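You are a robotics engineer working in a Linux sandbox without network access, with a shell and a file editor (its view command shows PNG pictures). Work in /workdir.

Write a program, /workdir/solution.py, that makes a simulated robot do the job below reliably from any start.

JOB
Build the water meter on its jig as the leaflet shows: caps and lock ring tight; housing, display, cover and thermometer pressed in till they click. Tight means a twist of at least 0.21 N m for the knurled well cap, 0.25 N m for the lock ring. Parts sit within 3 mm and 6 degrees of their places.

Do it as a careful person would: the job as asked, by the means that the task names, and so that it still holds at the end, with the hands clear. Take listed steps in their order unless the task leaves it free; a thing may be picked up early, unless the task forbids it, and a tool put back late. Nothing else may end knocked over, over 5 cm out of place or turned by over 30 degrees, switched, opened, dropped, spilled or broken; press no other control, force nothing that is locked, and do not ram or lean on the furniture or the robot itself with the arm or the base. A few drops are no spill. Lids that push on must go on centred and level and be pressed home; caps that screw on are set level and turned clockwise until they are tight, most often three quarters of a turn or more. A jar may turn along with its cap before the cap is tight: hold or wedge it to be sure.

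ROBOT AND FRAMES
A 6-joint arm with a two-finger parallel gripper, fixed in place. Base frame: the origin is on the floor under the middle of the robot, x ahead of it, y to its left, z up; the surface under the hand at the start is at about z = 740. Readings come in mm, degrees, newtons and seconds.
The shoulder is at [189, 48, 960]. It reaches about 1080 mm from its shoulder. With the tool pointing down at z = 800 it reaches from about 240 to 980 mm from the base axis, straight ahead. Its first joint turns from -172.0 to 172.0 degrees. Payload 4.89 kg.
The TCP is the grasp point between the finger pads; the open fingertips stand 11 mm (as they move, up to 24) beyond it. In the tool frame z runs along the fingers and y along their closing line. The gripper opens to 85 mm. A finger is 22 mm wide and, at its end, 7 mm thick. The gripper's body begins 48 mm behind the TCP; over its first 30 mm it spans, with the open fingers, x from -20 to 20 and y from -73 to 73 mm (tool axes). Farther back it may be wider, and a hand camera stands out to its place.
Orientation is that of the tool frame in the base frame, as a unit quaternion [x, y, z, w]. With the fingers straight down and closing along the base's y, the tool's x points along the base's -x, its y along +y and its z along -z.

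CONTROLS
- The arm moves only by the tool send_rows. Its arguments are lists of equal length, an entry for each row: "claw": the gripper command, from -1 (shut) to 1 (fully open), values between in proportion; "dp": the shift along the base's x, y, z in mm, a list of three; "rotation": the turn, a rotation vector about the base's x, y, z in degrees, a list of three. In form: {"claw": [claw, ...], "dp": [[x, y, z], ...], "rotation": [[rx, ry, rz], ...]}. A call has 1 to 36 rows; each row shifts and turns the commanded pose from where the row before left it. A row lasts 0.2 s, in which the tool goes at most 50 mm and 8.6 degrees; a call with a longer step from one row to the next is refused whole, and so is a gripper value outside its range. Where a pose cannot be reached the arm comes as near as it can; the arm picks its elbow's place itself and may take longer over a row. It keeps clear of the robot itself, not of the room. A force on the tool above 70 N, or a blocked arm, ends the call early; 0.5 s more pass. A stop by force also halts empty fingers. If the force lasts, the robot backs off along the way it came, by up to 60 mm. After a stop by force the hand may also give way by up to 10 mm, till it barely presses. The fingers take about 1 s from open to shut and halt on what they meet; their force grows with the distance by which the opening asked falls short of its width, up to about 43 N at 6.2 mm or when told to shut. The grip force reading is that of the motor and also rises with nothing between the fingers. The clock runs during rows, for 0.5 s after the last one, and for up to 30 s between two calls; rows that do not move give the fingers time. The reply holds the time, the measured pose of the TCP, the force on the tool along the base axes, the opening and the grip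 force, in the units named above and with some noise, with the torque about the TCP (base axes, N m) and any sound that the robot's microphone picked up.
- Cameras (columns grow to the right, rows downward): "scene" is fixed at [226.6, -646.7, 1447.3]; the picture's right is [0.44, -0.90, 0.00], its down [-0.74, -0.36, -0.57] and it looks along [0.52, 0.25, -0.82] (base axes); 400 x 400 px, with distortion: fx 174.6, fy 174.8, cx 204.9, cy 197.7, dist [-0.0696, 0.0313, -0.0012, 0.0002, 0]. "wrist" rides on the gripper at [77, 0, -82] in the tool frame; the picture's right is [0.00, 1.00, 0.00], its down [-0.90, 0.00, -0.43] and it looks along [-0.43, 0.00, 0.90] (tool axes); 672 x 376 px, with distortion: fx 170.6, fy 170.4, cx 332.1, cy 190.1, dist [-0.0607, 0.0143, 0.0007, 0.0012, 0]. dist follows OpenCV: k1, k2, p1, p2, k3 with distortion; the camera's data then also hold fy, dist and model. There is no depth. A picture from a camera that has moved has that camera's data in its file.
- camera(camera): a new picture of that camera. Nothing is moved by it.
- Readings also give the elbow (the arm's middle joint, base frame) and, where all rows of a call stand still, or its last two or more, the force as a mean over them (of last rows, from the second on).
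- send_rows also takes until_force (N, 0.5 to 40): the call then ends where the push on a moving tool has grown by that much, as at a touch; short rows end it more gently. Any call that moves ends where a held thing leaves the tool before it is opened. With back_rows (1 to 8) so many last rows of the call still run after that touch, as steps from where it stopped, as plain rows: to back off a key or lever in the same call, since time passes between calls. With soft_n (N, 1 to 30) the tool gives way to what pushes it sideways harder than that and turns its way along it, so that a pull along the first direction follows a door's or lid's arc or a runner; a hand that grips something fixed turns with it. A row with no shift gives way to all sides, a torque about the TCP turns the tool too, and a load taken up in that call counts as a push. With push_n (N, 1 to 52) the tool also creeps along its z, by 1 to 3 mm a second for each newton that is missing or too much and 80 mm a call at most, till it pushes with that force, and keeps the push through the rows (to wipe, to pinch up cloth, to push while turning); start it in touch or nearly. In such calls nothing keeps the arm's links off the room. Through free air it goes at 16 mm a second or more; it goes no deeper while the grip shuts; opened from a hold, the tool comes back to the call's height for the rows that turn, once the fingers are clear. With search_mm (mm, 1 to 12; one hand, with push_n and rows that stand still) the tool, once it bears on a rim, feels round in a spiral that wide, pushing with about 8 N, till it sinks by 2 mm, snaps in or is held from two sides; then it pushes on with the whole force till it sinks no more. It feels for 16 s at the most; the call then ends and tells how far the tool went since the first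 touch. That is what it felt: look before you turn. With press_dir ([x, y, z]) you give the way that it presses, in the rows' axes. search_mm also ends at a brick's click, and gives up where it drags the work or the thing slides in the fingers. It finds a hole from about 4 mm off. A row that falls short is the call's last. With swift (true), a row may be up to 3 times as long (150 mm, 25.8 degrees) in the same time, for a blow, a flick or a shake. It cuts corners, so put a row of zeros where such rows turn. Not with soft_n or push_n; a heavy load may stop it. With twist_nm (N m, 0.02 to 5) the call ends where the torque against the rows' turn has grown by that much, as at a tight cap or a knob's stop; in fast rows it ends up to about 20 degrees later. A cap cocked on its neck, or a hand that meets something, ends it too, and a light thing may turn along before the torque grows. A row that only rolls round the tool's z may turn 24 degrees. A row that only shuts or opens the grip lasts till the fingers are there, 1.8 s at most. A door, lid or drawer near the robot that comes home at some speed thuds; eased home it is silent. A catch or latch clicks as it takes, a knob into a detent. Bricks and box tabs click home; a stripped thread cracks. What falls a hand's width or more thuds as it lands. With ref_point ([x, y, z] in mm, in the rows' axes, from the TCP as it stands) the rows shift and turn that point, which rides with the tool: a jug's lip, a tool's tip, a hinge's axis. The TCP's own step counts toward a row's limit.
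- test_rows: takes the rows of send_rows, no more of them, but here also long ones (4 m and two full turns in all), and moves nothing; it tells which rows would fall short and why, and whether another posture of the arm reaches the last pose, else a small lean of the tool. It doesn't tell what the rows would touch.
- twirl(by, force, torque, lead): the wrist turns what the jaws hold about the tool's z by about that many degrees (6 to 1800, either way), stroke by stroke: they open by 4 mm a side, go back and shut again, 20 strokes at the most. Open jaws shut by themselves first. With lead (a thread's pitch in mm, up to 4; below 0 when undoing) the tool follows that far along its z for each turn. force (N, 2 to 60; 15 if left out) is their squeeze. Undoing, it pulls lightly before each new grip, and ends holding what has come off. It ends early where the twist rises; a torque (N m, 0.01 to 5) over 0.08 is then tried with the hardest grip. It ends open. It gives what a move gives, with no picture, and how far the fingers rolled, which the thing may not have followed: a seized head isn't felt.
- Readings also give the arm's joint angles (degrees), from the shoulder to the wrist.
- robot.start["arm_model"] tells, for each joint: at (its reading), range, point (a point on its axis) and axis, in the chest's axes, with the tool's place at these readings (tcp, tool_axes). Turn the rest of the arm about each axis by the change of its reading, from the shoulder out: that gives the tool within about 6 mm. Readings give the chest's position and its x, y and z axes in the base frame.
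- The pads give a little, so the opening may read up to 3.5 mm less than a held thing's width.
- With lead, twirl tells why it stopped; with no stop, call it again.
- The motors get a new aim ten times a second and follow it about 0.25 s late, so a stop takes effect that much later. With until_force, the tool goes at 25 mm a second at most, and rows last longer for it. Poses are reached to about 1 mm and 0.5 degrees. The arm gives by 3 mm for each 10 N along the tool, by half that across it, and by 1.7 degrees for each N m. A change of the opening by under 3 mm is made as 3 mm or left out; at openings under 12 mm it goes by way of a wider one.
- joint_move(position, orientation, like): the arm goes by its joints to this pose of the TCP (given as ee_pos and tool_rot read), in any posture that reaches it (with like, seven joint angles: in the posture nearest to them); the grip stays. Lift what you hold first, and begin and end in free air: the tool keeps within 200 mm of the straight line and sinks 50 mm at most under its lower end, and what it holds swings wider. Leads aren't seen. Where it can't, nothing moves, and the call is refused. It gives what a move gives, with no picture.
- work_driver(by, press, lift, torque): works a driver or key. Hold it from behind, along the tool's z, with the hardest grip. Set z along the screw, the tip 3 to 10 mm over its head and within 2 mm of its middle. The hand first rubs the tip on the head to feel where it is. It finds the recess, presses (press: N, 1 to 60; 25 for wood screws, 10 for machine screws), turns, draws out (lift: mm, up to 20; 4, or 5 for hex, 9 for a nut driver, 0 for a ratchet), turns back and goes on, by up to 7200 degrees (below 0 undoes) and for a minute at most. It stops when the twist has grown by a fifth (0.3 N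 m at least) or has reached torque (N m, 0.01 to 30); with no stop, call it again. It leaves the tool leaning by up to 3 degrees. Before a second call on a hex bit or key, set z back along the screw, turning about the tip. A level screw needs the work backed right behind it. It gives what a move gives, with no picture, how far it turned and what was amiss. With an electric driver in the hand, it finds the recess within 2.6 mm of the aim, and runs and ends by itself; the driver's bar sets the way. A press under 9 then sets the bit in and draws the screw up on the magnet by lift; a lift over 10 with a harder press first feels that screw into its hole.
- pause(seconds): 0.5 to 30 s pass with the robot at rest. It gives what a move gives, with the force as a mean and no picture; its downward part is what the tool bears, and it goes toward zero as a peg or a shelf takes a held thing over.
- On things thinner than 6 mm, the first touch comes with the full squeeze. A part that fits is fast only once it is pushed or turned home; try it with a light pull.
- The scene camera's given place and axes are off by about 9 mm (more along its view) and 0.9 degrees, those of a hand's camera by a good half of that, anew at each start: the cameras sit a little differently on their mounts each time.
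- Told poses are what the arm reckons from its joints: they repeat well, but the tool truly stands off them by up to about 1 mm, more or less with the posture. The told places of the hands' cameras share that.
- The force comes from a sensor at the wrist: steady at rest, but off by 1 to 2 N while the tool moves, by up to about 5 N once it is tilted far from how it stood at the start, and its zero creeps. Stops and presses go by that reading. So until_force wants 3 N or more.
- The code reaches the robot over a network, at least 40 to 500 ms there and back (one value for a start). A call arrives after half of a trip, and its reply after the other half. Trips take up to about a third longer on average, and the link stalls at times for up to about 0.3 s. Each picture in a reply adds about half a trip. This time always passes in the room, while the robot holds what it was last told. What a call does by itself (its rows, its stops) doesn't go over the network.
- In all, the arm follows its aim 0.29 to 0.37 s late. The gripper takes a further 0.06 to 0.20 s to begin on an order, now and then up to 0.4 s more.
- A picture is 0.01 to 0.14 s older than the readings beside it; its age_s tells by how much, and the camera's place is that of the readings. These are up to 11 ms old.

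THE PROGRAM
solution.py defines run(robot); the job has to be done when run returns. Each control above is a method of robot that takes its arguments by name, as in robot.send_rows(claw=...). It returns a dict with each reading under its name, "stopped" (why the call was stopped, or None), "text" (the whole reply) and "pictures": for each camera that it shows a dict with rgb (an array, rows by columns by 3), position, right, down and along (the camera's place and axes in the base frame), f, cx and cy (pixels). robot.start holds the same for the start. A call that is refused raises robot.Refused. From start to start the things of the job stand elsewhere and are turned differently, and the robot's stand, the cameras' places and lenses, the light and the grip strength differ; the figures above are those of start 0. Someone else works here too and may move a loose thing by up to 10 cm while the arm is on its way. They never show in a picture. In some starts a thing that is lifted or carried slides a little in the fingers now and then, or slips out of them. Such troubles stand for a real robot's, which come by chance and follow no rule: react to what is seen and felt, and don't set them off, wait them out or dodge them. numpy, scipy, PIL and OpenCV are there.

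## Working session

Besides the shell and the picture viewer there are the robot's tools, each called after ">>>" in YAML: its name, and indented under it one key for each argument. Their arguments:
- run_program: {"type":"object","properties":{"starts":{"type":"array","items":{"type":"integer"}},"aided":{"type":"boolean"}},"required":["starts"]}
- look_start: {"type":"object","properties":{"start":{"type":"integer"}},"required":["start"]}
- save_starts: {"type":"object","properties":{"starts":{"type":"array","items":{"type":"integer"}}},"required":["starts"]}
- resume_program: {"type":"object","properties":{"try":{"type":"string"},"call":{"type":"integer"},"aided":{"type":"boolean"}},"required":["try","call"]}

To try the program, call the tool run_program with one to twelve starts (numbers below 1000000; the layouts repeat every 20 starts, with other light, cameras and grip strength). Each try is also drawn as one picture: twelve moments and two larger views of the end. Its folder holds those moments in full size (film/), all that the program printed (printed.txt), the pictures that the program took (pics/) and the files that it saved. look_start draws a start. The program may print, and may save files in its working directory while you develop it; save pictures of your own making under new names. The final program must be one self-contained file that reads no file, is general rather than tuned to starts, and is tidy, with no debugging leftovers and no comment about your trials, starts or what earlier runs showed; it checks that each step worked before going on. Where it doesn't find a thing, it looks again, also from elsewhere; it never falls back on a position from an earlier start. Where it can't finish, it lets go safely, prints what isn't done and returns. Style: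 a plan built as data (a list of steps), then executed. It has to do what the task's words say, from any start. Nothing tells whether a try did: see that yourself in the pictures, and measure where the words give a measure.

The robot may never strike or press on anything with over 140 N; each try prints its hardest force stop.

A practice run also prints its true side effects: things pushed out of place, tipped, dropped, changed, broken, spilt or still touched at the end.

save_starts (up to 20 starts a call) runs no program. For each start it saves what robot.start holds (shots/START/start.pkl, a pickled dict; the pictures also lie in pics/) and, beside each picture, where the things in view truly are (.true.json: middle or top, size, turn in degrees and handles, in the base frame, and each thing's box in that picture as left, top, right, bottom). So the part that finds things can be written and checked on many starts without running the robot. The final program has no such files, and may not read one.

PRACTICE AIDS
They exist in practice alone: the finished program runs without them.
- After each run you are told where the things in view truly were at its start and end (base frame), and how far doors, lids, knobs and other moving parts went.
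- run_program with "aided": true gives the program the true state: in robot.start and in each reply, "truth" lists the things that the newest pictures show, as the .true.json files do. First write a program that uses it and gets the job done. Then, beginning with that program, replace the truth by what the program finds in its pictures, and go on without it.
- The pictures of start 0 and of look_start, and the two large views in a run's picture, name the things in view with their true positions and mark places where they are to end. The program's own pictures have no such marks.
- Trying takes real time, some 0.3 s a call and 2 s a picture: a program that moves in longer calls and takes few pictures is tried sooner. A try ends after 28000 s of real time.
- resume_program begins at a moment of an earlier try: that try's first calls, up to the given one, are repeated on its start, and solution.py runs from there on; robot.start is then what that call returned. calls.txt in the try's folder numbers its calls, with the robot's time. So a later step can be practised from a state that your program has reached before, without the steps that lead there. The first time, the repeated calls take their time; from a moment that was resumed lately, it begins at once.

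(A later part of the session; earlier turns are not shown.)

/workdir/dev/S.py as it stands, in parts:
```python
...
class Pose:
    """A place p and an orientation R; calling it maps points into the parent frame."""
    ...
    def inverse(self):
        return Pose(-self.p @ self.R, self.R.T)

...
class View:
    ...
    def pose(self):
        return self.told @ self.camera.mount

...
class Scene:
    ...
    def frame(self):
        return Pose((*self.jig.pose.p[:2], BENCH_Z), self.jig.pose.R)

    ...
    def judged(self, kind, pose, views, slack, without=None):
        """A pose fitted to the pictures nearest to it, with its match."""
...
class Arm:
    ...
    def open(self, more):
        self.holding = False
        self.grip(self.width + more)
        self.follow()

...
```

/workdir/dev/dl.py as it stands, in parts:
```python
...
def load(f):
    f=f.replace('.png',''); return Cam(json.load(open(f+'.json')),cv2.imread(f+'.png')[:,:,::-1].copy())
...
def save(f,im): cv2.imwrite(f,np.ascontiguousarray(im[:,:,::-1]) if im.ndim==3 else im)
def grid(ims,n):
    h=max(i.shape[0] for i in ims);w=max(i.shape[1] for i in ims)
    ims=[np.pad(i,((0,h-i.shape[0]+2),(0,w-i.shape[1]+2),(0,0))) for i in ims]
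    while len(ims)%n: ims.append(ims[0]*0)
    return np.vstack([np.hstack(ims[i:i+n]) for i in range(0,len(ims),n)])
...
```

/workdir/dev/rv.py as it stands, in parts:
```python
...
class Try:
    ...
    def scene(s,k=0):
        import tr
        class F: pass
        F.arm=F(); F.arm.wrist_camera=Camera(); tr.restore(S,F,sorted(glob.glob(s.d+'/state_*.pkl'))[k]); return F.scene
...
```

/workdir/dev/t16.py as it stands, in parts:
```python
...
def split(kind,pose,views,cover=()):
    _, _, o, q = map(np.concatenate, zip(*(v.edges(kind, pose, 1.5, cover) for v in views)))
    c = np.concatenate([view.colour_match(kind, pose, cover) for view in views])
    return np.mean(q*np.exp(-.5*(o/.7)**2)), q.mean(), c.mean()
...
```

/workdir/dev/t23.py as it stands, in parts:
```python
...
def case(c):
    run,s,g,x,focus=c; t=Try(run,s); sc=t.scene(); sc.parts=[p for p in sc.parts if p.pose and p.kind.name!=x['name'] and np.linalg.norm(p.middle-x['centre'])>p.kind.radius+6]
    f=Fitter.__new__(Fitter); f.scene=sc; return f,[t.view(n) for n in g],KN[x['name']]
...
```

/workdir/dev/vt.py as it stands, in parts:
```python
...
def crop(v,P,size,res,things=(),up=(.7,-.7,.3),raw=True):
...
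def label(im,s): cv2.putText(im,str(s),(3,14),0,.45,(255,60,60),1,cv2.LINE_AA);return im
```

```bash
cd /workdir/dev/src; cat g_fitter.py
```

```text
# ---------------------------------------------------------------- looking about

HEADROOM = 14               # kept under the hand and its load on the way
TALLEST = 62                # no loose part is taller

# Places of the camera in the jig's frame, each with the hand's turn and tilt.
OVERVIEWS = ((0, -110, 350), (0, -30, 260), (-150, -150, 350), (150, -150, 350), (0, 60, 400))
JIG_VIEWS = ((50, -50, 185, 60, 0), (60, -90, 140, 40, 30), (0, -10, 180, 0, 0),
             (-60, -90, 140, -40, 30), (-50, -50, 185, -60, 0))
SWEEPS = (
    ((150, -180, 205, 0, 0), (350, -180, 205, 0, 0), (350, -30, 205, 0, 0), (150, -30, 205, 0, 0), *JIG_VIEWS,
     (-150, -30, 205, 0, 0), (-350, -30, 205, 0, 0), (-350, -180, 205, 0, 0), (-150, -180, 205, 0, 0)),
    (*((x, -190, 190, -70, 0) for x in (-450, -270, -90, 90, 270)),
     *((x, -10, 190, 70, 0) for x in (440, 270, 90, -90, -270))))


class Scout:
    """Takes the hand about over the bench, and finds things there."""

    def __init__(self, robot):
        self.arm = Arm(robot)
        self.scene = None
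        self.load = self.held = None        # the part in the hand, and its pose in the tool frame
        self.leeway = 0                     # how much the fingers may open where they set it down

    def needed_height(self, hand, relief, opening):
        """How high the hand has to be there to clear everything, also a part that has been moved."""
        points = [hand_points(round(width)) for width in (self.arm.width, opening)]
        if self.load:
            points.append(self.held(self.load.kind.points(3)))
        points = hand(np.vstack(points))
        return hand.p[2] - min(relief.gap(points, 20) - HEADROOM, points[:, 2].min() - BENCH_Z - TALLEST)

    def travel(self, goal, opening=None):
        """Goes straight up, over whatever is in the way, and straight down to the goal."""
        arm, relief = self.arm, self.scene.relief()
        route = [arm.aim, *arm.path(arm.aim, goal, 30)]
        heights = maximum_filter([max(pose.p[2], self.needed_height(pose, relief, opening or arm.width))
                                  for pose in route], 3, mode="nearest")
        heights = np.minimum(np.maximum.accumulate(heights), np.maximum.accumulate(heights[::-1])[::-1])
        route = [Pose((*pose.p[:2], height), pose.R) for pose, height in zip(route, heights)]
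        if heights[0] > arm.aim.p[2] + 3:
            arm.move(route[0])
        arm.opening = opening or arm.opening
        arm.move(*route[1:])
        if heights[-1] > goal.p[2] + 3:
            arm.move(goal)

    def look_from(self, x, y, z, yaw=0, tilt=0):
        """A picture from that place in the jig's frame, or from as near as the hand can get."""
        R = self.scene.frame.R @ pointing(90 + yaw, tilt)
        hand = Pose(self.scene.frame((x, y, z)) - R @ TOLD_MOUNT.p, R)
        relief = self.scene.relief()
        for _ in range(40):
            hand += Z * max(0, self.needed_height(hand, relief, 85) - hand.p[2])
            excess = Posture(hand).stretch - np.clip(Posture(hand).stretch, REACH[0] + 50, REACH[1] - 15)
            if excess:
                hand -= (excess + np.sign(excess)) * unit((hand.p - SHOULDER) * (1, 1, 0))
            elif relief.by_wall(hand.p, *Posture(hand).joints):
                hand -= 15 * relief.frame.R[:, 1]
            else:
                break
        with suppress(OutOfReach):
            self.travel(hand, 85)
        return self.arm.look()

    def look_round(self, point):
        """Close pictures of a point from three sides."""
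        spot = self.scene.frame.inverse(point)
        return [self.look_from(*(spot + turn(Z * yaw) @ (0, -65, 90)), yaw, 30) for yaw in (-70, 0, 70)]

    def take_bearings(self, kinds):
        """Finds the jig, the camera's true mount, the trays and the parts."""
        arm = self.arm
        pictures = arm.reading["pictures"]
        bench = find_bench([View(pictures["scene"], Camera()), View(pictures["wrist"], arm.wrist_camera)])
        self.scene = scene = Scene(bench)
        for place in OVERVIEWS:
            jig = find_jig([self.look_from(*place)], bench)
            if jig.score > GOOD:
                break
        else:
            raise Trouble("the jig is not in sight")
        scene.jig.pose, views = jig.pose, []
        for sweep in SWEEPS:
            views += [self.look_from(*place) for place in sweep]
            calibrate(arm.wrist_camera, [scene.jig], views, (8, 6, 5, 4, 4, 3, 3, 2, 2, 1.5, 1))
            if scene.find_furniture(views):
                break
        else:
            raise Trouble("the trays and the leaflet are not all in sight")
        calibrate(arm.wrist_camera, [scene.jig, *scene.trays], views, (2, 1.5, 1, 1))
        scene.parts = [Thing(kind) for kind in (*kinds, HOLDER)]
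        scene.assign([find for kind in scene.lost_kinds() if kind.stands
                      for find in scene.upright_finds(kind, views, scene.bench, BENCH_HALF)], SURE)
        hunches = self.search(scene.lost_kinds(), views, scene.bench, BENCH_HALF)
        self.search_bench([kind for kind in scene.lost_kinds() if kind.holds], SWEEPS[1:], hunches)

    def search(self, kinds, views, frame, half):
        """Takes a close look where the pictures hint at lost parts. Gives all that it made out there."""
        scene, close = self.scene, []
        for kind in filter(scene.lost, kinds):
            hints = [*(scene.upright_finds(kind, views, frame, half) if kind.stands else ()),
                     *scene.toppled_finds(kind, views, frame, half)]
            for place in scene.leads(hints, 2 + len(scene.lost(kind))):
                if scene.lost(kind):
                    close += scene.inspect(kind, place, self.look_round(place))
                    scene.assign([find for find in close if find.pose.tilt < 45], SURE)
            scene.assign(close, GOOD)
        return close

    def search_bench(self, kinds, sweeps, hunches):
        """Searches the whole bench; for what stays lost, the best of the weak finds has to do."""
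        for sweep in sweeps:
            if any(map(self.scene.lost, kinds)):
                views = [self.look_from(*place) for place in sweep]
                hunches = hunches + self.search(kinds, views, self.scene.bench, BENCH_HALF)
        self.scene.assign(hunches, FAIR)


# ---------------------------------------------------------------- fitting parts

ATTEMPTS = 7
GENTLE = 4.5                # the jaws are asked for this much less than the part's width
STROKE = 135                # the last joint turns this far to either side when screwing
LEAD = 2 / 360              # the threads' advance per degree
SEATED = Slack((0.7, 0.7, 3), (2, 2, 2))
IN_HAND = Slack((0.5, 0.5, 0.3), (0, 0, 0))


class Step(NamedTuple):
    kind: Kind
    seat: tuple                 # where the part's foot ends, in the jig's frame
    fastening: str = ""         # "screw", "click", or nothing for a part that is just set in
    travel: float = 0           # how far the fastening takes it down from where it first rests
    twist: float = 0            # N m at which it counts as tight
    any_grasp: bool = True      # whether a leaning hand may fit it


class Fitter(Scout):
    """Fetches parts and fits them."""

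    def seat(self, step):
        return self.scene.frame @ Pose(step.seat)

    def install(self, step):
        loose = [part for part in self.scene.parts if part.kind is step.kind and not part.seated]
        part, shunned, searches = max(loose, key=lambda part: bool(part.pose)), [], 0
        for _ in range(ATTEMPTS):
            try:
                self.free_hand()
                self.locate(part, step)
                if not self.is_in_seat(part.pose, step, step.travel):
                    self.insert(step, self.fetch(part, step, shunned))
                {"screw": self.screw, "click": self.click, "": self.let_go}[step.fastening](step)
                self.check(part, step)
                return
            except Trouble as trouble:
                print(f"{step.kind.name}: {trouble}")
                searches += isinstance(trouble, Lost)
                if searches == 2:
                    break
        raise Trouble(f"the {step.kind.name} could not be fitted")

    def is_in_seat(self, pose, step, above=0):
        offset = pose(Z * step.kind.height / 2) - self.seat(step)(Z * step.kind.height / 2)
        return np.hypot(*offset[:2]) < 2.5 and -2.5 < offset[2] < above + 2.2 and pose.tilt < 6

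    def sight_in_seat(self, part, step, views):
        return best_of(self.scene.judged(step.kind, self.seat(step) + Z * above, views, SEATED, part)
                       for above in {0, step.travel})

    def locate(self, part, step):
        """Looks for a lost part: in its seat, round its last place, then all over the bench."""
        scene, kind, hunches = self.scene, part.kind, []
        if not part.pose and part.lost_at:
            place = np.r_[part.lost_at[-1][:2], scene.relief().at(part.lost_at[-1], 10) + 10]
            views = self.look_round(place)
            find = self.sight_in_seat(part, step, views)
            if find.score > GOOD and self.is_in_seat(find.pose, step, step.travel):
                part.pose = find.pose
                return
            hunches = scene.inspect(kind, place, views)
            scene.assign(hunches, GOOD)
            hunches += self.search([kind], views, Pose((*place[:2], BENCH_Z), scene.frame.R), (130, 130))
        if not part.pose:
            self.search_bench([kind], SWEEPS, hunches)
        if not part.pose:
            raise Lost(f"the {kind.name} is nowhere in sight")

    def plan(self, part, step, shunned, done):
        """The next move and its sort: to the seat, or to a free spot from which to take it anew.

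        No sort of move that is in `done` is made twice.
        """
        kind, relief = part.kind, self.scene.relief(part)
        goals = {"seat": twins(kind, self.seat(step)), **parking_poses(kind, self.scene.frame, relief)}
        best, least = None, np.inf
        for shallow, way in product((False, True), goals):
            extra = DETOURS[way] + SHALLOW_COST * shallow
            if (shallow, way) not in done:
                options = grasps(kind, shallow, way == "seat" and not step.any_grasp)
                move = best_move(options, twins(kind, part.pose), goals[way], relief, least - extra, shunned)
                if move.grasp:
                    best, least = (move, (shallow, way)), move.cost + extra
        if not best:
            part.lose()
            raise Trouble("there is no room to take it")
        return best

    def fetch(self, part, step, shunned):
        """Takes the part in a grasp that suits its seat. Gives the move that is planned for it."""
        done = []
        for _ in range(8):
            move, (shallow, way) = self.plan(part, step, shunned, done)
            try:
                taken = self.pick(part, move, shunned)
            except OutOfReach:
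                shunned.append(move.pick.hand.R)
                raise
            if taken and way == "seat":
                return move
            if taken:
                self.park(move.place)
                done += [(False, way), (shallow, way)]
        raise Trouble("no grasp suits its seat")

    def pick(self, part, move, shunned):
        """Takes a last look at the part and grips it. Tells if it did, or the plan needs renewing."""
        arm, kind, hand, expected = self.arm, part.kind, move.pick.hand, part.pose
        up = unit(Z - hand.R[2, 1] * hand.R[:, 1])
        depth = expected(kind.points())[:, 2].max() - hand(hand_points(move.pick.opening))[:, 2].min()
        self.travel(hand + up * (depth + 18), move.pick.opening)
        slack = STANDING if expected.tilt < 1 else Slack((2, 2, 0.5), (1, 1, 4))
        find = self.scene.judged(kind, expected, [arm.look()], slack, part)
        if find.score < FAIR / min(2, 1 + part.losses_near(find.middle)):
            part.lose()
            raise Trouble("it is not where it was")
        part.pose, change = find.pose, find.pose @ expected.inverse
        if np.linalg.norm(change(hand.p) - hand.p) > 3 or np.linalg.norm(turn_of(change.R)) > 8:
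            return False
        hand = change @ hand
        arm.move(hand + up * (depth + 3))
        arm.feel(hand.p - arm.aim.p - Z * (1.5 if expected.tilt > 45 else 0), 5, 4)
        reached = arm.pose.p[2] - hand.p[2] < 1.8
        if reached:
            arm.grip(max(0, move.grasp.width - GENTLE))
        if not reached or abs(arm.width - move.grasp.width) > 2.5:
            arm.grip(move.pick.opening)
            arm.move(hand + up * (depth + 18))
            shunned.append(hand.R)
            part.lose()
            raise Trouble("the fingers did not close on it" if reached else "something is in the fingers' way")
        self.load, part.pose, arm.holding = part, None, True
        self.held = move.grasp.held + (hand.p - arm.pose.p) @ hand.R * (1, 0, 1)
        return True

    def lower(self, goal):
        """Brings the load over its goal and feels it down. Tells whether it came to rest."""
        kind = self.load.kind
        below = self.scene.relief().at(level_grid(Pose(goal.p), (kind.radius + 3,) * 2, 2), 1).max()
        lift = max(0, below - goal(kind.points())[:, 2].min()) + 10
        self.travel(goal @ self.held.inverse + Z * lift)
        return self.arm.feel(-Z * (lift + 5), step=3)

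    def allow_for_slide(self, slide):
        """Looks whether the load has slid that far down in the fingers, and notes it if so."""
        view, kind = self.arm.look(), self.load.kind
        cover = [(hand_solids(view.width)[:-2], view.hand), *self.scene.cover(view.hand(self.held.p))]
        poses = [view.hand @ self.held - Z * down for down in (0, slide)]
        firm, slid = (match(kind, fit(kind, pose, [view], IN_HAND, (1.5, 1), cover), [view], cover) for pose in poses)
        if slid > max(firm + 0.05, FAIR):
            self.held = view.hand.inverse @ poses[1]

    def load_height(self, goal):
        return (self.arm.pose @ self.held).p[2] - goal.p[2]

    def insert(self, step, move):
        """Sets the load into its seat, feeling for the way in if it catches on a rim."""
        arm, goal = self.arm, move.place.hand @ move.grasp.held
        self.leeway = move.place.opening - move.grasp.width
        arm.clicked = False
        if not self.lower(goal):
            raise Trouble("nothing was felt where it should rest")
        for force, options in ((6, {"soft_n": 1}), (8, {"search_mm": 4}), (6, {"soft_n": 1}), (0, None)):
            if 1.5 < self.load_height(goal) - step.travel < 15:
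                self.allow_for_slide(self.load_height(goal) - step.travel)
            if force and self.load_height(goal) > step.travel + 1.5:
                arm.push(force, 12, **options)
        if self.load_height(goal) > step.travel + 2.2:
            raise Trouble("it does not go in")

    def park(self, stance):
        """Sets the load down on the bench and looks how it has come to lie."""
        part, self.leeway = self.load, 14
        self.lower(stance.hand @ self.held)
        self.let_go()
        place = part.middle
        part.lose()
        self.scene.assign(self.scene.inspect(part.kind, place, self.look_round(place)), FAIR)
        if not part.pose:
            raise Trouble("it did not stay where it was set down")

    def let_go(self, step=None):
        arm = self.arm
        if self.load:
            if arm.reading["ft_force"][2] - arm.idle_force > 4:
                arm.push(2)
            self.load.pose, self.load = arm.pose @ self.held, None
            arm.open(self.leeway)

    def free_hand(self):
        """After a failure: parks a part that is still held, or notes where it was lost."""
        part, arm = self.load, self.arm
        if part and arm.holding and arm.width > arm.opening + 2.5:
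            relief = self.scene.relief()
            for goals in parking_poses(part.kind, self.scene.frame, relief).values():
                stance = best_stance(Grasp(0, self.held, round(arm.width)), goals, relief)
                if stance.hand:
                    return self.park(stance)
            raise Trouble("there is no room to set it down")
        if part:
            part.pose, self.load = arm.pose @ self.held, None
            part.lose()

    def screw(self, step):
        """Turns a cap or ring clockwise, stroke by stroke, until it is tight."""
        arm, seat, hold = self.arm, self.seat(step), step.kind.holds[0]
        hand = seat + Z * (step.travel + hold.level + 1 - BITE + tip_depth(hold.width))
        hand.R = pointing(Posture(Pose(hand.p, FINGERS_DOWN)).swing + STROKE)
        holding, free = bool(self.load), step.travel / LEAD - 70
        if holding:
            arm.grip(0)
            arm.push(5, soft_n=1)
            self.load.pose, self.load = seat + Z * step.travel, None
        else:
            free = 0
            self.travel(hand, hold.width + 9)
        for stroke in range(8):
            if stroke or not holding:
                arm.move(hand)
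                arm.grip(0)
            try:
                start, roll, room = arm.aim, arm.roll, STROKE + 5 - arm.roll
                fast = np.arange(0, max(1, min(free, room)), 15)
                angles = np.r_[fast[1:], np.arange(fast[-1] + 2, room, 2) if free < room else []]
                stopped = arm.send([start.turned(-Z * angle, seat.p) - Z * angle * LEAD for angle in angles],
                                   twist_nm=1.3 * step.twist)
                free -= arm.roll - roll
                if stopped and self.tighten(step, seat):
                    return
            finally:
                arm.open(9)
        raise Trouble("it does not get tight")

    def tighten(self, step, seat):
        """Turns on in small steps. Tells whether it bore well over the twist that is asked for."""
        arm, twists = self.arm, [0]
        while len(twists) < 16 and np.mean(twists[-2:]) < 2 * step.twist and arm.roll < 170:
            arm.send([arm.aim.turned(-Z * 40 / step.kind.radius, seat.p)] * 3)
            twists.append(arm.reading["ft_torque"][2])
        return np.convolve(twists, (0.5, 0.5)).max() > 1.5 * step.twist

    def click(self, step):
        """Presses a part home: while holding it, and if that is not enough, from above."""
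        arm, top = self.arm, step.kind.solids[0]
        if self.load:
            arm.grip(0)
            self.press((14, 22, 28, 34))
            self.let_go()
        if not arm.clicked:
            opening = 2 * top.half[-1] - 8
            hand = Pose(self.seat(step)(Z * (top.z[1] + tip_depth(opening))), self.scene.frame.R @ pointing(180))
            self.travel(hand + Z * (step.travel + 10), opening)
            arm.feel(-Z * (step.travel + 14))
            self.press((25, 35, 45, 52))
            arm.push(2)
        if not arm.clicked:
            print(f"{step.kind.name}: no click was heard")

    def press(self, forces):
        for force in forces:
            if not self.arm.clicked:
                self.arm.push(force)

    def check(self, part, step):
        """Looks whether the part sits in its place; if it doesn't seem to, again from three sides."""
        self.arm.move(self.arm.aim + Z * 45)
        find = self.sight_in_seat(part, step, [self.arm.look()])
        if find.score < FAIR or not self.is_in_seat(find.pose, step):
            find = self.sight_in_seat(part, step, self.look_round(part.middle))
        if find.score < FAIR / 2:
            part.lose()
            raise Trouble("it is not in its seat")
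        part.pose = find.pose
        if not self.is_in_seat(find.pose, step):
            raise Trouble("it does not sit right")
        part.pose, part.seated = self.seat(step), True

    def stand_clear(self):
        self.free_hand()
        R = self.scene.frame.R @ pointing(90)
        self.travel(Pose(self.scene.frame((0, -200, 260)), R), 85)
```

```bash
cd /workdir/dev; cat tr.py rv.py ed.py build.sh tv.sh; cat t23.py; ls /workdir/runs | tail -30; ls /workdir/runs/019_start157 | head -20
```

```text
"""Tracing harness: runs the built program (S.py) and logs to trace.txt / meta.pkl in the try's folder."""
import resource,sys,os,time,pickle,functools,traceback
import numpy as np
np.set_printoptions(precision=1,suppress=True,linewidth=250)
def install(S,robot):
    out=open('trace.txt','w',buffering=1); st=dict(depth=0,r=robot.start,n=0,tag='',F=None,truth=[],meta=[],over=[]); t0=time.time()
    def log(*a): print(' '*st['depth']+' '.join(map(str,a)),file=out)
    def fr(): return st['F'].scene.frame if st['F'] and st['F'].scene else S.Pose()
    def fmt(x,base=True):
        if isinstance(x,S.Find): return f'<{x.kind.name} {x.score:.2f} {fmt(x.pose,base)}>'
        if isinstance(x,S.Pose):
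            if not base: return f'{x.p} rot{S.turn_of(x.R@st["F"].held.R.T)}'
            q=fr().inverse@x; return f'{q.p} y{q.yaw:.0f} t{q.tilt:.1f}'
        if isinstance(x,S.Move):
            if not x.grasp: return 'none'
            h=lambda s:f'lean{S.angle_between(s.hand.R[:,2],-S.Z):.0f} yaw{S.wrap(S.yaw_and_lean(s.hand.R)[0]+45):.0f} +{s.opening-x.grasp.width:.0f}'
            return f'c{x.cost:.1f} g{x.grasp.cost:.1f} w{x.grasp.width} [{h(x.pick)}]->[{h(x.place)}]'
        if type(x) is tuple: return ' '.join(fmt(y,base) for y in x)
        return str(x)
    class Spy:
        Refused=robot.Refused; start=robot.start
        def __getattr__(s,n):
            def f(**kw):
                r=getattr(robot,n)(**kw); st['n']+=1
                if n=='camera':
                    st['truth']=r.get('truth') or []; F=st['F']
                    st['meta'].append(dict(n=st['n'],tag=st['tag'],width=st['r']['width'],truth=st['truth'],fits=[]))
                    k=st.get('kind')
                    tt=[f"{fr().inverse(t['centre'])[:2]}{np.array(t['foot_top_z'])-740} y{S.wrap(t['yaw']+135):.0f} t{t['tilt']}" for t in st['truth'] if k and t['name']==k.name]
                    log(f'#{st["n"]} pic',*(['TRUE']+tt if tt else []))
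                else:
                    st['r']=r; o={k:v for k,v in kw.items() if k not in('claw','dp','rotation','press_dir')}
                    ex=[l[:110] for l in r['text'].split('\n') if l.startswith('heard') or 'reach' in l or 'search' in l or 'felt' in l or 'sank' in l]
                    log(f'#{st["n"]} t{r["clock"]} {len(kw["dp"])}r',*[f'{k}={v:.3g}' for k,v in o.items()],fr().inverse(r['ee_pos']),'F',np.array(r['ft_force']),'Tz',r['ft_torque'][2],'w',r['width'],'q',round(r['joint angles'][6]),('STOP '+r['stopped'][11:62]) if r['stopped'] else '',*ex)
                return r
            return f
    def wrap(cls,name,enter=True,show=False,base=True):
        g=getattr(cls,name)
        @functools.wraps(g)
        def f(self,*a,**k):
            if isinstance(self,S.Scout): st['F']=self
            old=st['tag']
            if name=='install': st['kind']=a[0].kind; log('==',a[0].kind.name,f'real {time.time()-t0:.0f} cpu {time.process_time():.0f} rss {resource.getrusage(0).ru_maxrss>>10}')
            elif enter: log(name); st['tag']=(st.get('kind') and st['kind'].name.split()[-1] or '')+' '+name
            st['depth']+=1
            try: r=g(self,*a,**k)
            except S.Trouble as e:
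                if not getattr(e,'seen',0): log('!!',e); e.seen=1
                raise
            finally: st['depth']-=1; st['tag']=old
            if show: log(name,'->',fmt(r,base))
            if isinstance(r,S.Find) and st['meta']: st['meta'][-1]['fits'].append((r.kind.name,r.pose.p,r.pose.R,base))
            if name=='take_bearings':
                m=self.arm.wrist_camera.mount; log('jig',self.scene.jig.pose.p,self.scene.jig.pose.yaw,'mount',m.p,S.turn_of(m.R).round(2),'leaflet',fmt(self.scene.leaflet))
                for p in self.scene.parts: log('part',p.kind.name,fmt(p.pose))
            if name=='allow_for_slide': log('slide?',round(a[0],1),'held',self.held.p); st['meta'][-1]['fits'].append((self.load.kind.name,self.held.p,self.held.R,False))
            if name in('lower',): log('height',round(self.load_height(a[0]),1))
            if name in('take_bearings','install'): dump()
            return r
        setattr(cls,name,f)
    def dump():
        F=st['F']; m=F.arm.wrist_camera.mount
        pickle.dump(dict(meta=st['meta'],mount=(m.p,m.R),jig=F.scene and (F.scene.jig.pose.p,F.scene.jig.pose.R)),open('meta.pkl','wb'))
        if F.scene:
            th=lambda L:[(t.kind.name,t.kind.solids,t.pose and (t.pose.p,t.pose.R),t.seated) for t in L]
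            pickle.dump(dict(mount=(m.p,m.R),jig=(F.scene.jig.pose.p,F.scene.jig.pose.R),trays=th(F.scene.trays),fixtures=th([S.Thing(S.LEAFLET,F.scene.leaflet@S.Pose(S.X*-60))]*2+F.scene.stands if F.scene.leaflet else []),parts=th(F.scene.parts)),open(f'state_{st["n"]:04d}.pkl','wb'))
    for n in('take_bearings','look_round','search','search_bench'): wrap(S.Scout,n)
    for n in('install','pick','lower','insert','park','screw','click','check','stand_clear'): wrap(S.Fitter,n)
    for n in('plan','sight_in_seat','tighten'): wrap(S.Fitter,n,False,True)
    wrap(S.Fitter,'allow_for_slide')
    j=S.Scene.judged
    def judged(self,kind,pose,views,slack,without=None):
        r=j(self,kind,pose,views,slack,without)
        if without is not None and st['tag'].endswith('pick'):
            log('hover',fmt(r),'moved',r.pose.p-pose.p,*(['print',round(S.print_contrast(kind,r.pose,views),3)] if kind.marks else [])); st['meta'][-1]['fits'].append((kind.name,r.pose.p,r.pose.R,True))
        return r
    S.Scene.judged=judged
    asg=S.Scene.assign
    def assign(self,finds,least):
        before={id(p) for p in self.parts if p.pose}; asg(self,finds,least)
        got=[p for p in self.parts if p.pose and id(p) not in before]
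        log(f'assign>{least:.2f}',*[f'{p.kind.name.split()[-1]}:{[f.score for f in finds if f.pose is p.pose][0]:.2f}' for p in got])
        if len({f.kind for f in finds})==1:
            for f in sorted(finds,key=lambda f:-f.score)[:3]: log('   ',fmt(f))
    S.Scene.assign=assign
    return Spy(),st,dump
def restore(S,F,path):
    d=pickle.load(open(path,'rb')); K={k.name:k for k in vars(S).values() if isinstance(k,S.Kind)}
    F.arm.wrist_camera.mount=S.Pose(*d['mount']); F.scene=S.Scene(S.Pose(*d['jig'])@S.Pose((0,60,0)))
    th=lambda L:[S.Thing(K.get(n) or S.Kind(n,sol),p and S.Pose(*p),seated) for n,sol,p,seated in L]
    F.scene.trays,fx,F.scene.parts=th(d['trays']),th(d['fixtures']),th(d['parts']); F.scene.stands=fx[2:]
    if fx: F.scene.leaflet=fx[0].pose@S.Pose(S.X*60)
def runner(plan=None,state=None,extra=None):
    """plan: function(start, PLAN) -> steps to do; state: a state file to take up from"""
    def run(robot):
        import S
        spy,st,dump=install(S,robot)
        start=int(os.getcwd().split('start')[-1].split('/')[0])
        try:
            if extra and start in extra:
                F=S.Fitter(spy); st['F']=F; F.take_bearings([s.kind for s in S.PLAN]); extra[start](F,st)
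            elif plan or state:
                F=S.Fitter(spy); st['F']=F
                if state: restore(S,F,state)
                else: F.take_bearings([s.kind for s in S.PLAN])
                for step in (plan(start,S.PLAN) if plan else S.PLAN[sum(p.seated for p in F.scene.parts):]): F.install(step)
                F.stand_clear()
            else: S.run(spy)
        except Exception as e:
            open('error.txt','w').write(traceback.format_exc()); print('CRASH',repr(e)[:100])
        finally:
            if st['F']: dump()
    return run
"""views of a try: load(run,start) -> dict n->View ; CLI: rv.py run start size n:kind ... (crops with the logged fits)"""
from vt import *
import sys,glob,json,re
KN={k.name:k for k in vars(S).values() if isinstance(k,Kind)}
def folder(run,start): return glob.glob(f'/workdir/runs/{int(run):03d}_start{start}')[0]
class Try:
    def __init__(s,run,start):
        s.d=folder(run,start); m=pickle.load(open(s.d+'/meta.pkl','rb')); s.cam=Camera(); s.cam.mount=Pose(*m['mount']); s.meta={e['n']:e for e in m['meta']}; s.jig=Pose(*m['jig'])
        s.files=sorted(f for f in glob.glob(s.d+'/pics/*_wrist.png') if not f.endswith('/000_wrist.png')); s.files.sort(key=lambda f:int(f.split('/')[-1].split('_')[0]))
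        s.files=dict(zip(sorted(s.meta),s.files[-len(s.meta):] if len(s.files)>len(s.meta)+3 else s.files))
    def view(s,n):
        f=s.files[n]; d=json.load(open(f[:-3]+'json')); d['rgb']=cv2.imread(f)[:,:,::-1].copy()
        v=View(d,s.cam,None,s.meta[n]['width']); v.hand=v.told@TOLD_MOUNT.inverse; v.raw=d['rgb']; v.tag=s.meta[n]['tag']; v.n=n; return v
    def scene(s,k=0):
        import tr
        class F: pass
        F.arm=F(); F.arm.wrist_camera=Camera(); tr.restore(S,F,sorted(glob.glob(s.d+'/state_*.pkl'))[k]); return F.scene
    def crop(s,n,size=100,px=220):
        v=s.view(n); fits=[(KN[k],Pose(p,R) if base else v.hand@Pose(p,R)) for k,p,R,base in s.meta[n]['fits'][:1]]
        P=fits[0][1](Z*fits[0][0].height/2) if fits else v.hand((0,0,60))
        return label(crop(v,P,size,size/px,fits,up=Z),f'{n} {v.tag}')
if __name__=='__main__':
    t=Try(*sys.argv[1:3]); pat=sys.argv[4]
    ns=[n for n,e in t.meta.items() if re.search(pat,f'#{n} '+e['tag'])]
    size=float(sys.argv[3])
    ims=[t.crop(n,size) if size else label(t.view(n).raw.copy(),f'{n} {t.meta[n]["tag"]}') for n in ns]
    dl.save('a.png',dl.grid(ims,min(len(ims),6 if size else 2)))
def sub(f,a,b,n=1):
    import glob
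    f=glob.glob('/workdir/dev/src/'+f+'*')[0]; s=open(f).read(); assert s.count(a)>=1,(f,a); assert n!=1 or s.count(a)==1,('many',f,a); open(f,'w').write(s.replace(a,b))
def between(f,a,b,new):
    """replace from the start of a up to (not including) b"""
    import glob
    f=glob.glob('/workdir/dev/src/'+f+'*')[0]; s=open(f).read(); i=s.index(a); j=s.index(b,i+1) if b else len(s); open(f,'w').write(s[:i]+new+s[j:])
cd /workdir/dev; cat src/*.py > S.py
#!/bin/sh
# tv.sh run start [from-regex] [lines]
cut -c1-190 /workdir/runs/$1_start$2/trace.txt | grep -v "^ *#[0-9]* t.* [0-9]*r \[.*w 8[45]" | grep -v "pic$" | awk -v p="${3:-.}" '$0~p{f=1} f' | head -${4:-60}
"""close-look test set: triples of look_round pictures with a loose part near their focus"""
from t16 import *
import os,time
def build():
    C=[]
    for d in sorted(glob.glob('/workdir/runs/01[5-9]_start*')+glob.glob('/workdir/runs/02*_start*')):
        run,s=d.split('/')[-1].split('_start')
        try: t=Try(run,s); sc=t.scene(); assert sc.trays
        except Exception: continue
        ns=[n for n,e in t.meta.items() if e['tag'].endswith(('look_round','flip'))]; seen=set()
        for i in range(0,len(ns)-2,3):
            g=ns[i:i+3]
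            if g[2]-g[0]>12: continue
            V=[json.load(open(t.files[n][:-3]+'json')) for n in g]
            P=np.array([v['position'] for v in V]); focus=P[1]+sc.frame.R@np.array([0,65,0]); 
            for x in truths(t,g):
                k=KN.get(x['name']); key=(x['name'],x['tilt']//20,*np.round(np.array(x['centre'])/8))
                if k and k.holds and np.hypot(*(x['centre']-focus)[:2])<40 and x['foot_top_z'][0]<762 and key not in seen:
                    seen.add(key); C.append((run,s,g,x,focus))
    pickle.dump(C,open('close.pkl','wb')); return C
def case(c):
    run,s,g,x,focus=c; t=Try(run,s); sc=t.scene(); sc.parts=[p for p in sc.parts if p.pose and p.kind.name!=x['name'] and np.linalg.norm(p.middle-x['centre'])>p.kind.radius+6]
    f=Fitter.__new__(Fitter); f.scene=sc; return f,[t.view(n) for n in g],KN[x['name']]
if __name__=='__main__':
    C=build() if 'build' in sys.argv else pickle.load(open('close.pkl','rb')); ims=[]
    for c in C:
        x=c[3]
        if ('odd' in sys.argv)!=(x['tilt']>20): continue
        if len(sys.argv)>2 and not any(a in x['name'] or a=='build' for a in sys.argv[2:]): continue
        f,V,k=case(c); t0=time.time(); F=[a for a in f.scene.inspect(k,c[4],V) if f.scene.is_free(k,a.pose)]
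        if not F: print(c[0],c[1],k.name,'nothing'); continue
        b=best_of(F); d=np.linalg.norm(b.middle-x['centre']); ok=d<4 and abs(b.pose.tilt-x['tilt'])<12
        rival=max([a.score for a in F if np.linalg.norm(a.middle-b.middle)>5 or angle_between(a.pose.R[:,2],b.pose.R[:,2])>30]+[0])
        print(c[0],c[1],f'{k.name[-11:]:11} true t{x["tilt"]:3} -> t{b.pose.tilt:3.0f} d{d:4.1f} s{b.score:.2f} rival {rival:.2f} {time.time()-t0:.1f}s','' if ok else 'BAD',flush=True)
        if not ok or 'odd' in sys.argv:
            size=max(50,2.6*max(k.radius,k.height/2)); ims.append(label(crop(V[1],x['centre'],size,size/170,[(k,b.pose)],up=Z),f'{c[1]} {b.score:.2f}'))
    if ims: dl.save('a.png',dl.grid(ims[:36],9))
017_start137
017_start139
017_start201
017_start203
017_start211
017_start212
018_start140
018_start144
018_start145
018_start147
018_start148
018_start149
018_start150
018_start153
018_start154
018_start156
018_start157
018_start159
019_start140
019_start144
019_start145
019_start147
019_start148
019_start149
019_start150
019_start153
019_start154
019_start156
019_start157
019_start159
calls.txt
film
film.png
meta.pkl
pics
printed.txt
solution.py
state_0119.pkl
state_0133.pkl
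state_0146.pkl
state_0195.pkl
state_0243.pkl
state_0260.pkl
state_0272.pkl
state_0285.pkl
state_0298.pkl
state_0311.pkl
state_0347.pkl
state_0364.pkl
state_0384.pkl
```

```bash
cd /workdir/dev; cat mock.py; cat t31.py t34.py t33.py; cat vt.py; df -h /workdir /tmp | cat
```

```text
"""smoke test: mock.py run start [bearings] -- replays the nearest recorded pictures"""
import sys,os,glob,json,cv2,numpy as np,time
sys.path.insert(0,'/workdir/dev')
import S,tr
from S import *
d=glob.glob(f'/workdir/runs/{int(sys.argv[1]):03d}_start{sys.argv[2]}')[0]
def pic(f):
    p=json.load(open(f[:-3]+'json')); p['rgb']=cv2.imread(f)[:,:,::-1].copy(); return p
files=sorted(glob.glob(d+'/pics/*_wrist.png')); J=[json.load(open(f[:-3]+'json')) for f in files]
H=[Pose(j['position'],Rotation.from_matrix(np.array([j['right'],j['down'],j['along']]).T).as_matrix())@TOLD_MOUNT.inverse for j in J]
class R:
    class Refused(Exception): pass
    def __init__(s):
        s.pose=H[0]; s.w=85; s.t=0; s.k=0; s.start=s.read(); s.start['pictures']=dict(wrist=pic(files[0]),scene=pic(files[0].replace('wrist','scene')))
    def read(s,stop=None,text=''):
        return {'ee_pos':s.pose.p.tolist(),'tool_rot':Rotation.from_matrix(s.pose.R).as_quat().tolist(),'width':s.w,'joint angles':[0]*6+[float(wrap(Posture(s.pose).swing-yaw_and_lean(s.pose.R)[0]))],'text':text,'stopped':stop,'ft_force':[0,0,0],'ft_torque':[0,0,0.7],'clock':s.t}
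    def send_rows(s,claw,dp,rotation,**o):
        assert len(dp)<=36; s.t+=1
        for a,b in zip(dp,rotation):
            assert np.linalg.norm(a)<=50 and np.linalg.norm(b)<=24,(a,b)
            s.pose=Pose(s.pose.p+a,turn(np.array(b))@s.pose.R)
        w=(claw[-1]+1)*42.5
        s.w=w+4 if 0<w<s.w-3 and len(dp)==3 else s.w if w==0 or (len(dp)!=3 and abs(w+4-s.w)<.1) else w
        return s.read('stopped by: touch' if 'until_force' in o or 'twist_nm' in o and np.random.rand()<.3 else None,'heard: snap' if o.get('push_n',0)>20 else '')
    def camera(s,camera):
        k=np.argmin([np.linalg.norm(h.p-s.pose.p)+np.linalg.norm(turn_of(h.R@s.pose.R.T)) +3*abs(i-s.k-1) for i,h in enumerate(H)]); s.k=k
        return dict(s.read(),pictures={'wrist':pic(files[k])})
w=f'/tmp/mock/x_start{sys.argv[2]}'; os.makedirs(w,exist_ok=True); os.chdir(w); os.system('rm -f *')
t0=time.time(); tr.runner(plan=(lambda s,P:[]) if 'bearings' in sys.argv else None)(R()); print(sys.argv[1:],round(time.time()-t0),'s', open('error.txt').read()[-1500:] if os.path.exists('error.txt') else '')
"""check-picture and hover scores with the current models: t31.py run:start ..."""
from rv import *
import tr
for a in sys.argv[1:]:
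    t=Try(*a.split(':')); st=sorted(glob.glob(t.d+'/state_*.pkl')); out=[]; hov=[]
    for k,step in enumerate(PLAN):
        if k+1>=len(st): break
        lo,hi=(int(x[-8:-4]) for x in st[k:k+2])
        sc=t.scene(k); f=Fitter.__new__(Fitter); f.scene=sc
        after=t.scene(k+1); part=[p for p,q in zip(sc.parts,after.parts) if q.seated and not p.seated]
        if not part: break
        part=part[0]
        ns=[n for n,e in t.meta.items() if lo<n<=hi and e['tag'].endswith('pick') and e['fits']]
        if ns:
            kk,p,R,_=t.meta[ns[-1]]['fits'][0]; e=Pose(p,R)
            h=sc.judged(step.kind,e,[t.view(ns[-1])],STANDING if e.tilt<1 else Slack((2,2,.5),(1,1,4)),part); hs=f'{h.score:.2f}'
        else: hs='-'
        ns=[n for n,e in t.meta.items() if lo<n<=hi and e['tag'].endswith('check')]
        part.pose=f.seat(step)
        r=f.sight_in_seat(part,step,[t.view(ns[-1])])
        out.append(f'{step.kind.name.split()[-1][:4]} {hs}/{r.score:.2f}'+('' if f.is_in_seat(r.pose,step) else '!')+f' z{r.pose.p[2]-f.seat(step).p[2]:.1f} t{r.pose.tilt:.0f}')
    print(a,*out,sep='|',flush=True)
"""t34.py run:start KIND x y z size n...: plain crops round a point (jig frame)"""
from rv import *
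t=Try(*sys.argv[1].split(':')); fr=Pose((*t.jig.p[:2],BENCH_Z),t.jig.R); P=fr(np.array(sys.argv[2:5],float)); size=float(sys.argv[5])
ims=[label(crop(t.view(int(n)),P,size,size/260,[],up=Z),n) for n in sys.argv[6:]]
dl.save('a.png',dl.grid(ims,min(4,len(ims))))
from rv import *
ims=[]
for a in sys.argv[1:]:
    r,s,name=a.split(':'); k=getattr(S,name); t=Try(r,s); V=[t.view(n) for n,e in t.meta.items() if e['tag'].strip()=='take_bearings'][1:14]
    sc=Scene(t.jig@Pose((0,60,0))); sc.jig.pose=t.jig; sc.find_furniture(V)
    sc.parts=[Thing(k) for k in [s.kind for s in PLAN]+[HOLDER]]
    sc.assign([f for q in sc.lost_kinds() if q.stands and q is not k for f in sc.upright_finds(q,V,sc.bench,BENCH_HALF)],SURE)
    H=[*(sc.upright_finds(k,V,sc.bench,BENCH_HALF) if k.stands else ()),*sc.toppled_finds(k,V,sc.bench,BENCH_HALF)]
    for pl in sc.leads(H,2):
        f=[f for f in H if np.allclose(f.middle,pl)][0]; v=nearest_views(V,pl)[0]; print(a,sc.frame.inverse(pl).round(),round(f.score,2),round(f.pose.tilt))
        ims.append(label(crop(v,pl,120,120/260,[(k,f.pose)],up=Z),f'{s} {f.score:.2f}'))
dl.save('a.png',dl.grid(ims,4))
import S, dl, numpy as np, cv2, pickle
from S import *
np.set_printoptions(precision=2,suppress=True,linewidth=170)
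MOUNT=Pose((77,0,-82),Rotation.from_matrix(np.array([[0,1,0],[-.9028,0,-.43],[-.43,0,.9028]]).T).as_matrix())
def mkviews(L,cam):
    out=[]
    for e in L:
        v=View(e['pic'],cam,None,e['r']['width']); v.hand=v.told@MOUNT.inverse; v.tag=e['tag']; v.raw=e['pic']['rgb']; out.append(v)
    return out
def crop(v,P,size,res,things=(),up=(.7,-.7,.3),raw=True):
    P=np.array(P,float);d=unit(P-v.pose.p);u=unit(np.cross(d,up));w=np.cross(d,u)
    a,b=np.meshgrid(np.arange(-size/2,size/2,res),np.arange(-size/2,size/2,res))
    im=np.uint8(255*v.sample(v.raw if hasattr(v,'raw') else (v.rgb*255).astype(np.uint8),v.project(P+a[...,None]*u+b[...,None]*w),cv2.INTER_CUBIC)+.5)
    for kind,pose in things:
        pts=pose(outline(kind.solids,pose.inverse(v.pose.p),1.5)[0]);r=pts-v.pose.p;q=v.pose.p+r*(((P-v.pose.p)@d)/(r@d))[:,None]-P
        for x,y in zip((q@u+size/2)/res,(q@w+size/2)/res):
            if 0<=x<im.shape[1]-1 and 0<=y<im.shape[0]-1: im[int(y+.5),int(x+.5)]=(0,255,0) if kind.solids[0].top!='green' else (255,0,255)
    return im
def label(im,s): cv2.putText(im,str(s),(3,14),0,.45,(255,60,60),1,cv2.LINE_AA);return im
Filesystem      Size  Used Avail Use% Mounted on
/dev/vda        252G  3.4G   78G   5% /
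/dev/vda        252G  3.4G   78G   5% /
```

```bash
cd /workdir/dev; sh build.sh; cat t16.py | head -30; (time python3 t23.py odd build) 2>&1 | tail -70
```

```text
"""edge / colour split of the scores at the true places in survey + close views"""
from rv import *
def split(kind,pose,views,cover=()):
    _, _, o, q = map(np.concatenate, zip(*(v.edges(kind, pose, 1.5, cover) for v in views)))
    c = np.concatenate([view.colour_match(kind, pose, cover) for view in views])
    return np.mean(q*np.exp(-.5*(o/.7)**2)), q.mean(), c.mean()
def truths(t,ns):
    T={}
    for n in ns:
        for x in t.meta[n]['truth']: T[x['name'],tuple(np.round(np.array(x['centre'])/6))]=x
    return list(T.values())
if __name__=='__main__':
  for a in sys.argv[1:]:
    run,s=a.split(':'); t=Try(run,s); ns=[n for n,e in t.meta.items() if e['tag'].strip()=='take_bearings'][1:14]; V=[t.view(n) for n in ns]
    sc=Scene(t.jig@Pose((0,60,0))); sc.find_furniture(V); out=[]
    print(a,'grain',np.mean([v.grain for v in V]).round(4),'jig',np.round(split(JIG,t.jig,V[4:9]),2),'mean rgb',np.mean([v.rgb[:200].mean((0,1)) for v in V],0))
    for x in sorted(truths(t,ns),key=lambda x:x['name']):
        k=KN.get(x['name'])
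        if not k or not k.holds or x['tilt']>3: continue
        pose=Pose((*x['centre'][:2],x['foot_top_z'][0]),yaw=x['yaw'])
        f=max((sc.judged(k,pose@Pose(yaw=y),V,STANDING) for y in (0,90)),key=lambda f:f.score)
        e,q,c=split(k,f.pose,nearest_views(V,f.middle))
        out.append(f"{k.name.split()[-1][:6] if 'ring' not in k.name else k.name[:4]} {e:.2f},{q:.2f},{c:.2f}")
    print('   ',*out,sep=' | ')
015 0 thermometer true t 90 -> t 92 d 1.0 s0.45 rival 0.09 8.8s 
015 0 thermometer true t 90 -> t 90 d 1.3 s0.52 rival 0.08 6.3s 
015 1 thermometer true t 90 -> t 90 d 1.3 s0.49 rival 0.00 13.7s 
016 100 ed well cap true t180 -> t180 d 1.3 s0.63 rival 0.00 5.3s 
016 100 ed well cap true t180 -> t180 d 0.9 s0.65 rival 0.00 7.0s 
016 106 thermometer true t 90 -> t 90 d 0.5 s0.48 rival 0.14 10.3s 
016 109 thermometer true t 90 -> t 91 d 1.6 s0.55 rival 0.10 10.6s 
016 110 impeller    true t107 -> t109 d 1.8 s0.56 rival 0.03 4.7s 
016 110 impeller    true t107 -> t109 d 2.0 s0.54 rival 0.03 4.1s 
016 116 thermometer true t 90 -> t 90 d 0.6 s0.50 rival 0.00 6.7s 
016 118 splay block true t 37 -> t 37 d 0.8 s0.60 rival 0.20 12.5s 
016 118 thermometer true t 90 -> t 90 d 0.3 s0.53 rival 0.09 7.7s 
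016 119 splay block true t 37 -> t 37 d 1.2 s0.67 rival 0.20 14.8s 
016 119 thermometer true t 90 -> t 90 d 0.6 s0.52 rival 0.09 9.6s 
017 122 thermometer true t 90 -> t 90 d 0.4 s0.53 rival 0.00 9.3s 
017 128 ithium cell true t 90 -> t 89 d 2.0 s0.47 rival 0.02 6.6s 
017 128 thermometer true t 90 -> t 87 d 1.0 s0.44 rival 0.13 10.3s 
017 128 ithium cell true t 90 -> t 86 d 1.7 s0.43 rival 0.02 6.5s 
017 130 thermometer true t 90 -> t 90 d 1.0 s0.51 rival 0.10 11.6s 
017 133 thermometer true t 90 -> t 90 d 0.9 s0.49 rival 0.11 10.8s 
017 133 thermometer true t 90 -> t 90 d 0.4 s0.52 rival 0.00 11.4s 
017 139 splay block true t 37 -> t 37 d 0.9 s0.66 rival 0.19 12.3s 
017 139 thermometer true t 90 -> t 90 d 0.6 s0.48 rival 0.06 6.2s 
017 201 thermometer true t 90 -> t 92 d 1.6 s0.49 rival 0.00 13.5s 
017 201 sh strainer true t 90 -> t 90 d 1.2 s0.46 rival 0.11 12.5s 
017 201 sh strainer true t 90 -> t 90 d 0.6 s0.46 rival 0.15 7.9s 
017 201 lock ring   true t 90 -> t 90 d 0.7 s0.53 rival 0.08 20.5s 
017 203 thermometer true t 90 -> t 90 d 1.8 s0.49 rival 0.00 5.3s 
017 211 splay block true t 90 -> t 90 d 1.0 s0.47 rival 0.08 14.1s 
017 211 ed well cap true t 90 -> t 90 d 1.6 s0.50 rival 0.02 10.7s 
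017 211 ed well cap true t180 -> t180 d 1.3 s0.62 rival 0.00 5.6s 
017 212 thermometer true t 90 -> t 90 d 1.9 s0.53 rival 0.09 4.7s 
017 212 head cover  true t 90 -> t 90 d 1.3 s0.59 rival 0.25 10.8s 
017 212 head cover  true t180 -> t180 d 1.1 s0.57 rival 0.30 18.0s 
017 212 ithium cell true t 90 -> t 90 d 1.7 s0.51 rival 0.03 4.1s 
019 140 thermometer true t 90 -> t 90 d 1.0 s0.56 rival 0.11 12.1s 
019 147 thermometer true t 90 -> t 90 d 1.3 s0.56 rival 0.00 9.2s 
019 147 thermometer true t 90 -> t 90 d 1.1 s0.58 rival 0.10 7.2s 
019 148 ithium cell true t 90 -> t 90 d 0.5 s0.46 rival 0.04 5.4s 
019 148 ithium cell true t 90 -> t 90 d 0.5 s0.48 rival 0.04 5.9s 
019 149 ed well cap true t180 -> t180 d 0.8 s0.64 rival 0.16 9.5s 
019 149 ed well cap true t180 -> t180 d 0.5 s0.61 rival 0.00 5.0s 
019 150 thermometer true t 90 -> t 90 d 0.4 s0.53 rival 0.10 9.2s 
019 153 thermometer true t 90 -> t 90 d 0.4 s0.51 rival 0.00 6.0s 
019 153 thermometer true t 90 -> t 90 d 0.9 s0.53 rival 0.00 9.5s 
019 154 ed well cap true t180 -> t180 d 0.3 s0.66 rival 0.00 5.5s 
019 154 ed well cap true t180 -> t180 d 0.3 s0.66 rival 0.00 8.1s 
019 156 thermometer true t 90 -> t 92 d 2.4 s0.50 rival 0.00 10.6s 
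019 156 thermometer true t 90 -> t 91 d 2.2 s0.52 rival 0.00 6.0s 
019 157 splay block true t180 -> t179 d 1.8 s0.57 rival 0.06 14.7s 
019 159 splay block true t 37 -> t 37 d 1.4 s0.73 rival 0.19 13.0s 
019 159 thermometer true t 90 -> t 90 d 0.6 s0.53 rival 0.00 9.3s 
019 159 thermometer true t 90 -> t 90 d 0.3 s0.57 rival 0.00 8.6s 

real	8m16.122s
user	8m13.268s
sys	0m0.738s
```

```bash
cd /workdir/dev; (python3 t23.py up > o_up.txt 2>&1 &) ; sh tv.sh 019 144 . 70 | cut -c1-150; cat /workdir/runs/019_start144/printed.txt
```

```text
take_bearings
 assign>0.50 cartridge:0.61 cap:0.53 chamber:0.76 impeller:0.63 seal:0.74 magnet:0.57 bell:0.69 ring:0.74 ring:0.60 housing:0.57 cell:0.61 cell:0.61 b
 search
  look_round
  assign>0.50
      <mesh strainer 0.13 [387.1  39.6   4. ] y0 t0.0>
      <mesh strainer 0.13 [423.7  17.    4. ] y-0 t0.0>
      <mesh strainer 0.08 [429.6  -1.    4. ] y0 t0.0>
  look_round
  assign>0.50
      <mesh strainer 0.22 [-226.2   74.4   -0. ] y0 t0.0>
      <mesh strainer 0.18 [-237.8   34.7    4. ] y0 t0.0>
      <mesh strainer 0.13 [387.1  39.6   4. ] y0 t0.0>
  look_round
  assign>0.50
      <mesh strainer 0.22 [-226.2   74.4   -0. ] y0 t0.0>
      <mesh strainer 0.18 [-237.8   34.7    4. ] y0 t0.0>
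      <mesh strainer 0.16 [328.1  34.1   4. ] y-0 t0.0>
  assign>0.38
      <mesh strainer 0.33 [397.8  44.2  11.5] y-24 t90.0>
      <mesh strainer 0.32 [280.9  40.7  11.5] y-23 t90.0>
      <mesh strainer 0.32 [430.3  -9.3  11.5] y-23 t90.0>
  look_round
  assign>0.50
  assign>0.38 cap:0.43
  look_round
  assign>0.50
  assign>0.38 thermometer:0.50
 search_bench
  search
   look_round
   assign>0.50
       <mesh strainer 0.22 [278.5 232.    0. ] y-0 t0.0>
       <mesh strainer 0.18 [278.9 211.2   0. ] y-0 t0.0>
       <mesh strainer 0.12 [264.  231.6   0. ] y-0 t0.0>
   look_round
   assign>0.50
       <mesh strainer 0.22 [278.5 232.    0. ] y-0 t0.0>
       <mesh strainer 0.18 [278.9 211.2   0. ] y-0 t0.0>
       <mesh strainer 0.13 [263.4 220.4   0. ] y-0 t0.0>
   look_round
   assign>0.50
       <mesh strainer 0.22 [278.5 232.    0. ] y-0 t0.0>
       <mesh strainer 0.21 [-226.    74.5   -0. ] y0 t0.0>
       <mesh strainer 0.18 [278.9 211.2   0. ] y-0 t0.0>
   assign>0.38
       <mesh strainer 0.28 [278.3 157.2   7.5] y-23 t90.0>
       <mesh strainer 0.25 [278.1 176.    7.5] y-23 t90.0>
       <mesh strainer 0.24 [278.2 202.6  14. ] y88 t68.9>
  assign>0.22 strainer:0.33
jig [ 668.7 -405.9  740. ] -134.95044926066774 mount [-2.4 -2.7 -2.1] [ 0.1 -0.5 -0.2] leaflet [ 73.4 101.6   0. ] y1 t63.0
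part mesh strainer [397.8  44.2  11.5] y-24 t90.0
part non-return cartridge [-251.9   30.3    4. ] y-0 t0.0
part knurled well cap [-393.9  -12.3    4. ] y-0 t0.0
part knurled well cap [-394.3   62.1   -0. ] y-15 t0.0
part measuring chamber [-190.2  -71.8    4. ] y-0 t0.0
part impeller [-213.   -11.9    4. ] y-0 t0.0
part bowl seal [-385.6 -169.2   10. ] y-0 t0.0
part drive magnet [ 279.5 -187.2    4. ] y-0 t0.0
part sealing bell [-279.4 -126.6    4. ] y-0 t0.0
part lock ring [-315.   -30.5    4. ] y-0 t0.0
part shield ring [209.6 -37.5   4. ] y-0 t0.0
part head housing [291.  -10.8   4. ] y2 t0.0
part lithium cell [ 134.2 -152.8    0. ] y-0 t0.0
part lithium cell [ 375.9 -192.7    4. ] y-0 t0.0
part meter circuit board [ 385.1 -132.6   14. ] y2 t0.0
part display block [ 126.2 -101.7    0. ] y100 t0.0
part plug-in thermometer [ 298.5 -128.5   11. ] y-25 t90.0
part head cover [380.7  -7.6   4. ] y2 t0.0
part thermometer holder [ 221.5 -162.4    4. ] y-0 t0.0
mesh strainer: there is no room to take it
mesh strainer: there is no room to take it
mesh strainer: there is no room to take it
mesh strainer: there is no room to take it
mesh strainer: the fingers did not close on it
mesh strainer: the fingers did not close on it
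mesh strainer: there is no room to take it
Stopped: the mesh strainer could not be fitted.
Not done: mesh strainer, non-return cartridge, knurled well cap, knurled well cap, measuring chamber, impeller, bowl seal, drive magnet, sealing bell, lock ring, shield ring, head housing, lithium cell, lithium cell, meter circuit board, display block, plug-in thermometer, head cover
```

```bash
cd /workdir/dev; cat > t36.py <<'E'
"""crops of the strainer in close looks, with colour stats"""
from t23 import *
C=pickle.load(open('close.pkl','rb')); ims=[]
for c in C:
    x=c[3]
    if 'strainer' not in x['name'] or x['tilt']>20: continue
    f,V,k=case(c); pose=Pose((*x['centre'][:2],x['foot_top_z'][0])); a=f.scene.judged(k,pose,V,STANDING)
    print(c[0],c[1],f.scene.frame.inverse(a.pose.p).round(),round(a.score,2),np.round(split(k,a.pose,V),2))
    if len(ims)<18: ims+=[label(crop(v,a.middle,70,70/200,[(k,a.pose)]*(i==1),up=Z),c[1]) for i,v in enumerate(V)]
dl.save('a.png',dl.grid(ims,6))
E
python3 t36.py
```

```text
017 126 [-380.   34.    4.] 0.55 [0.6 0.7 1. ]
019 144 [-226.   74.   -0.] 0.22 [0.5 0.8 0.4]
019 157 [-236.  -28.    4.] 0.39 [0.4 0.6 0.9]
```

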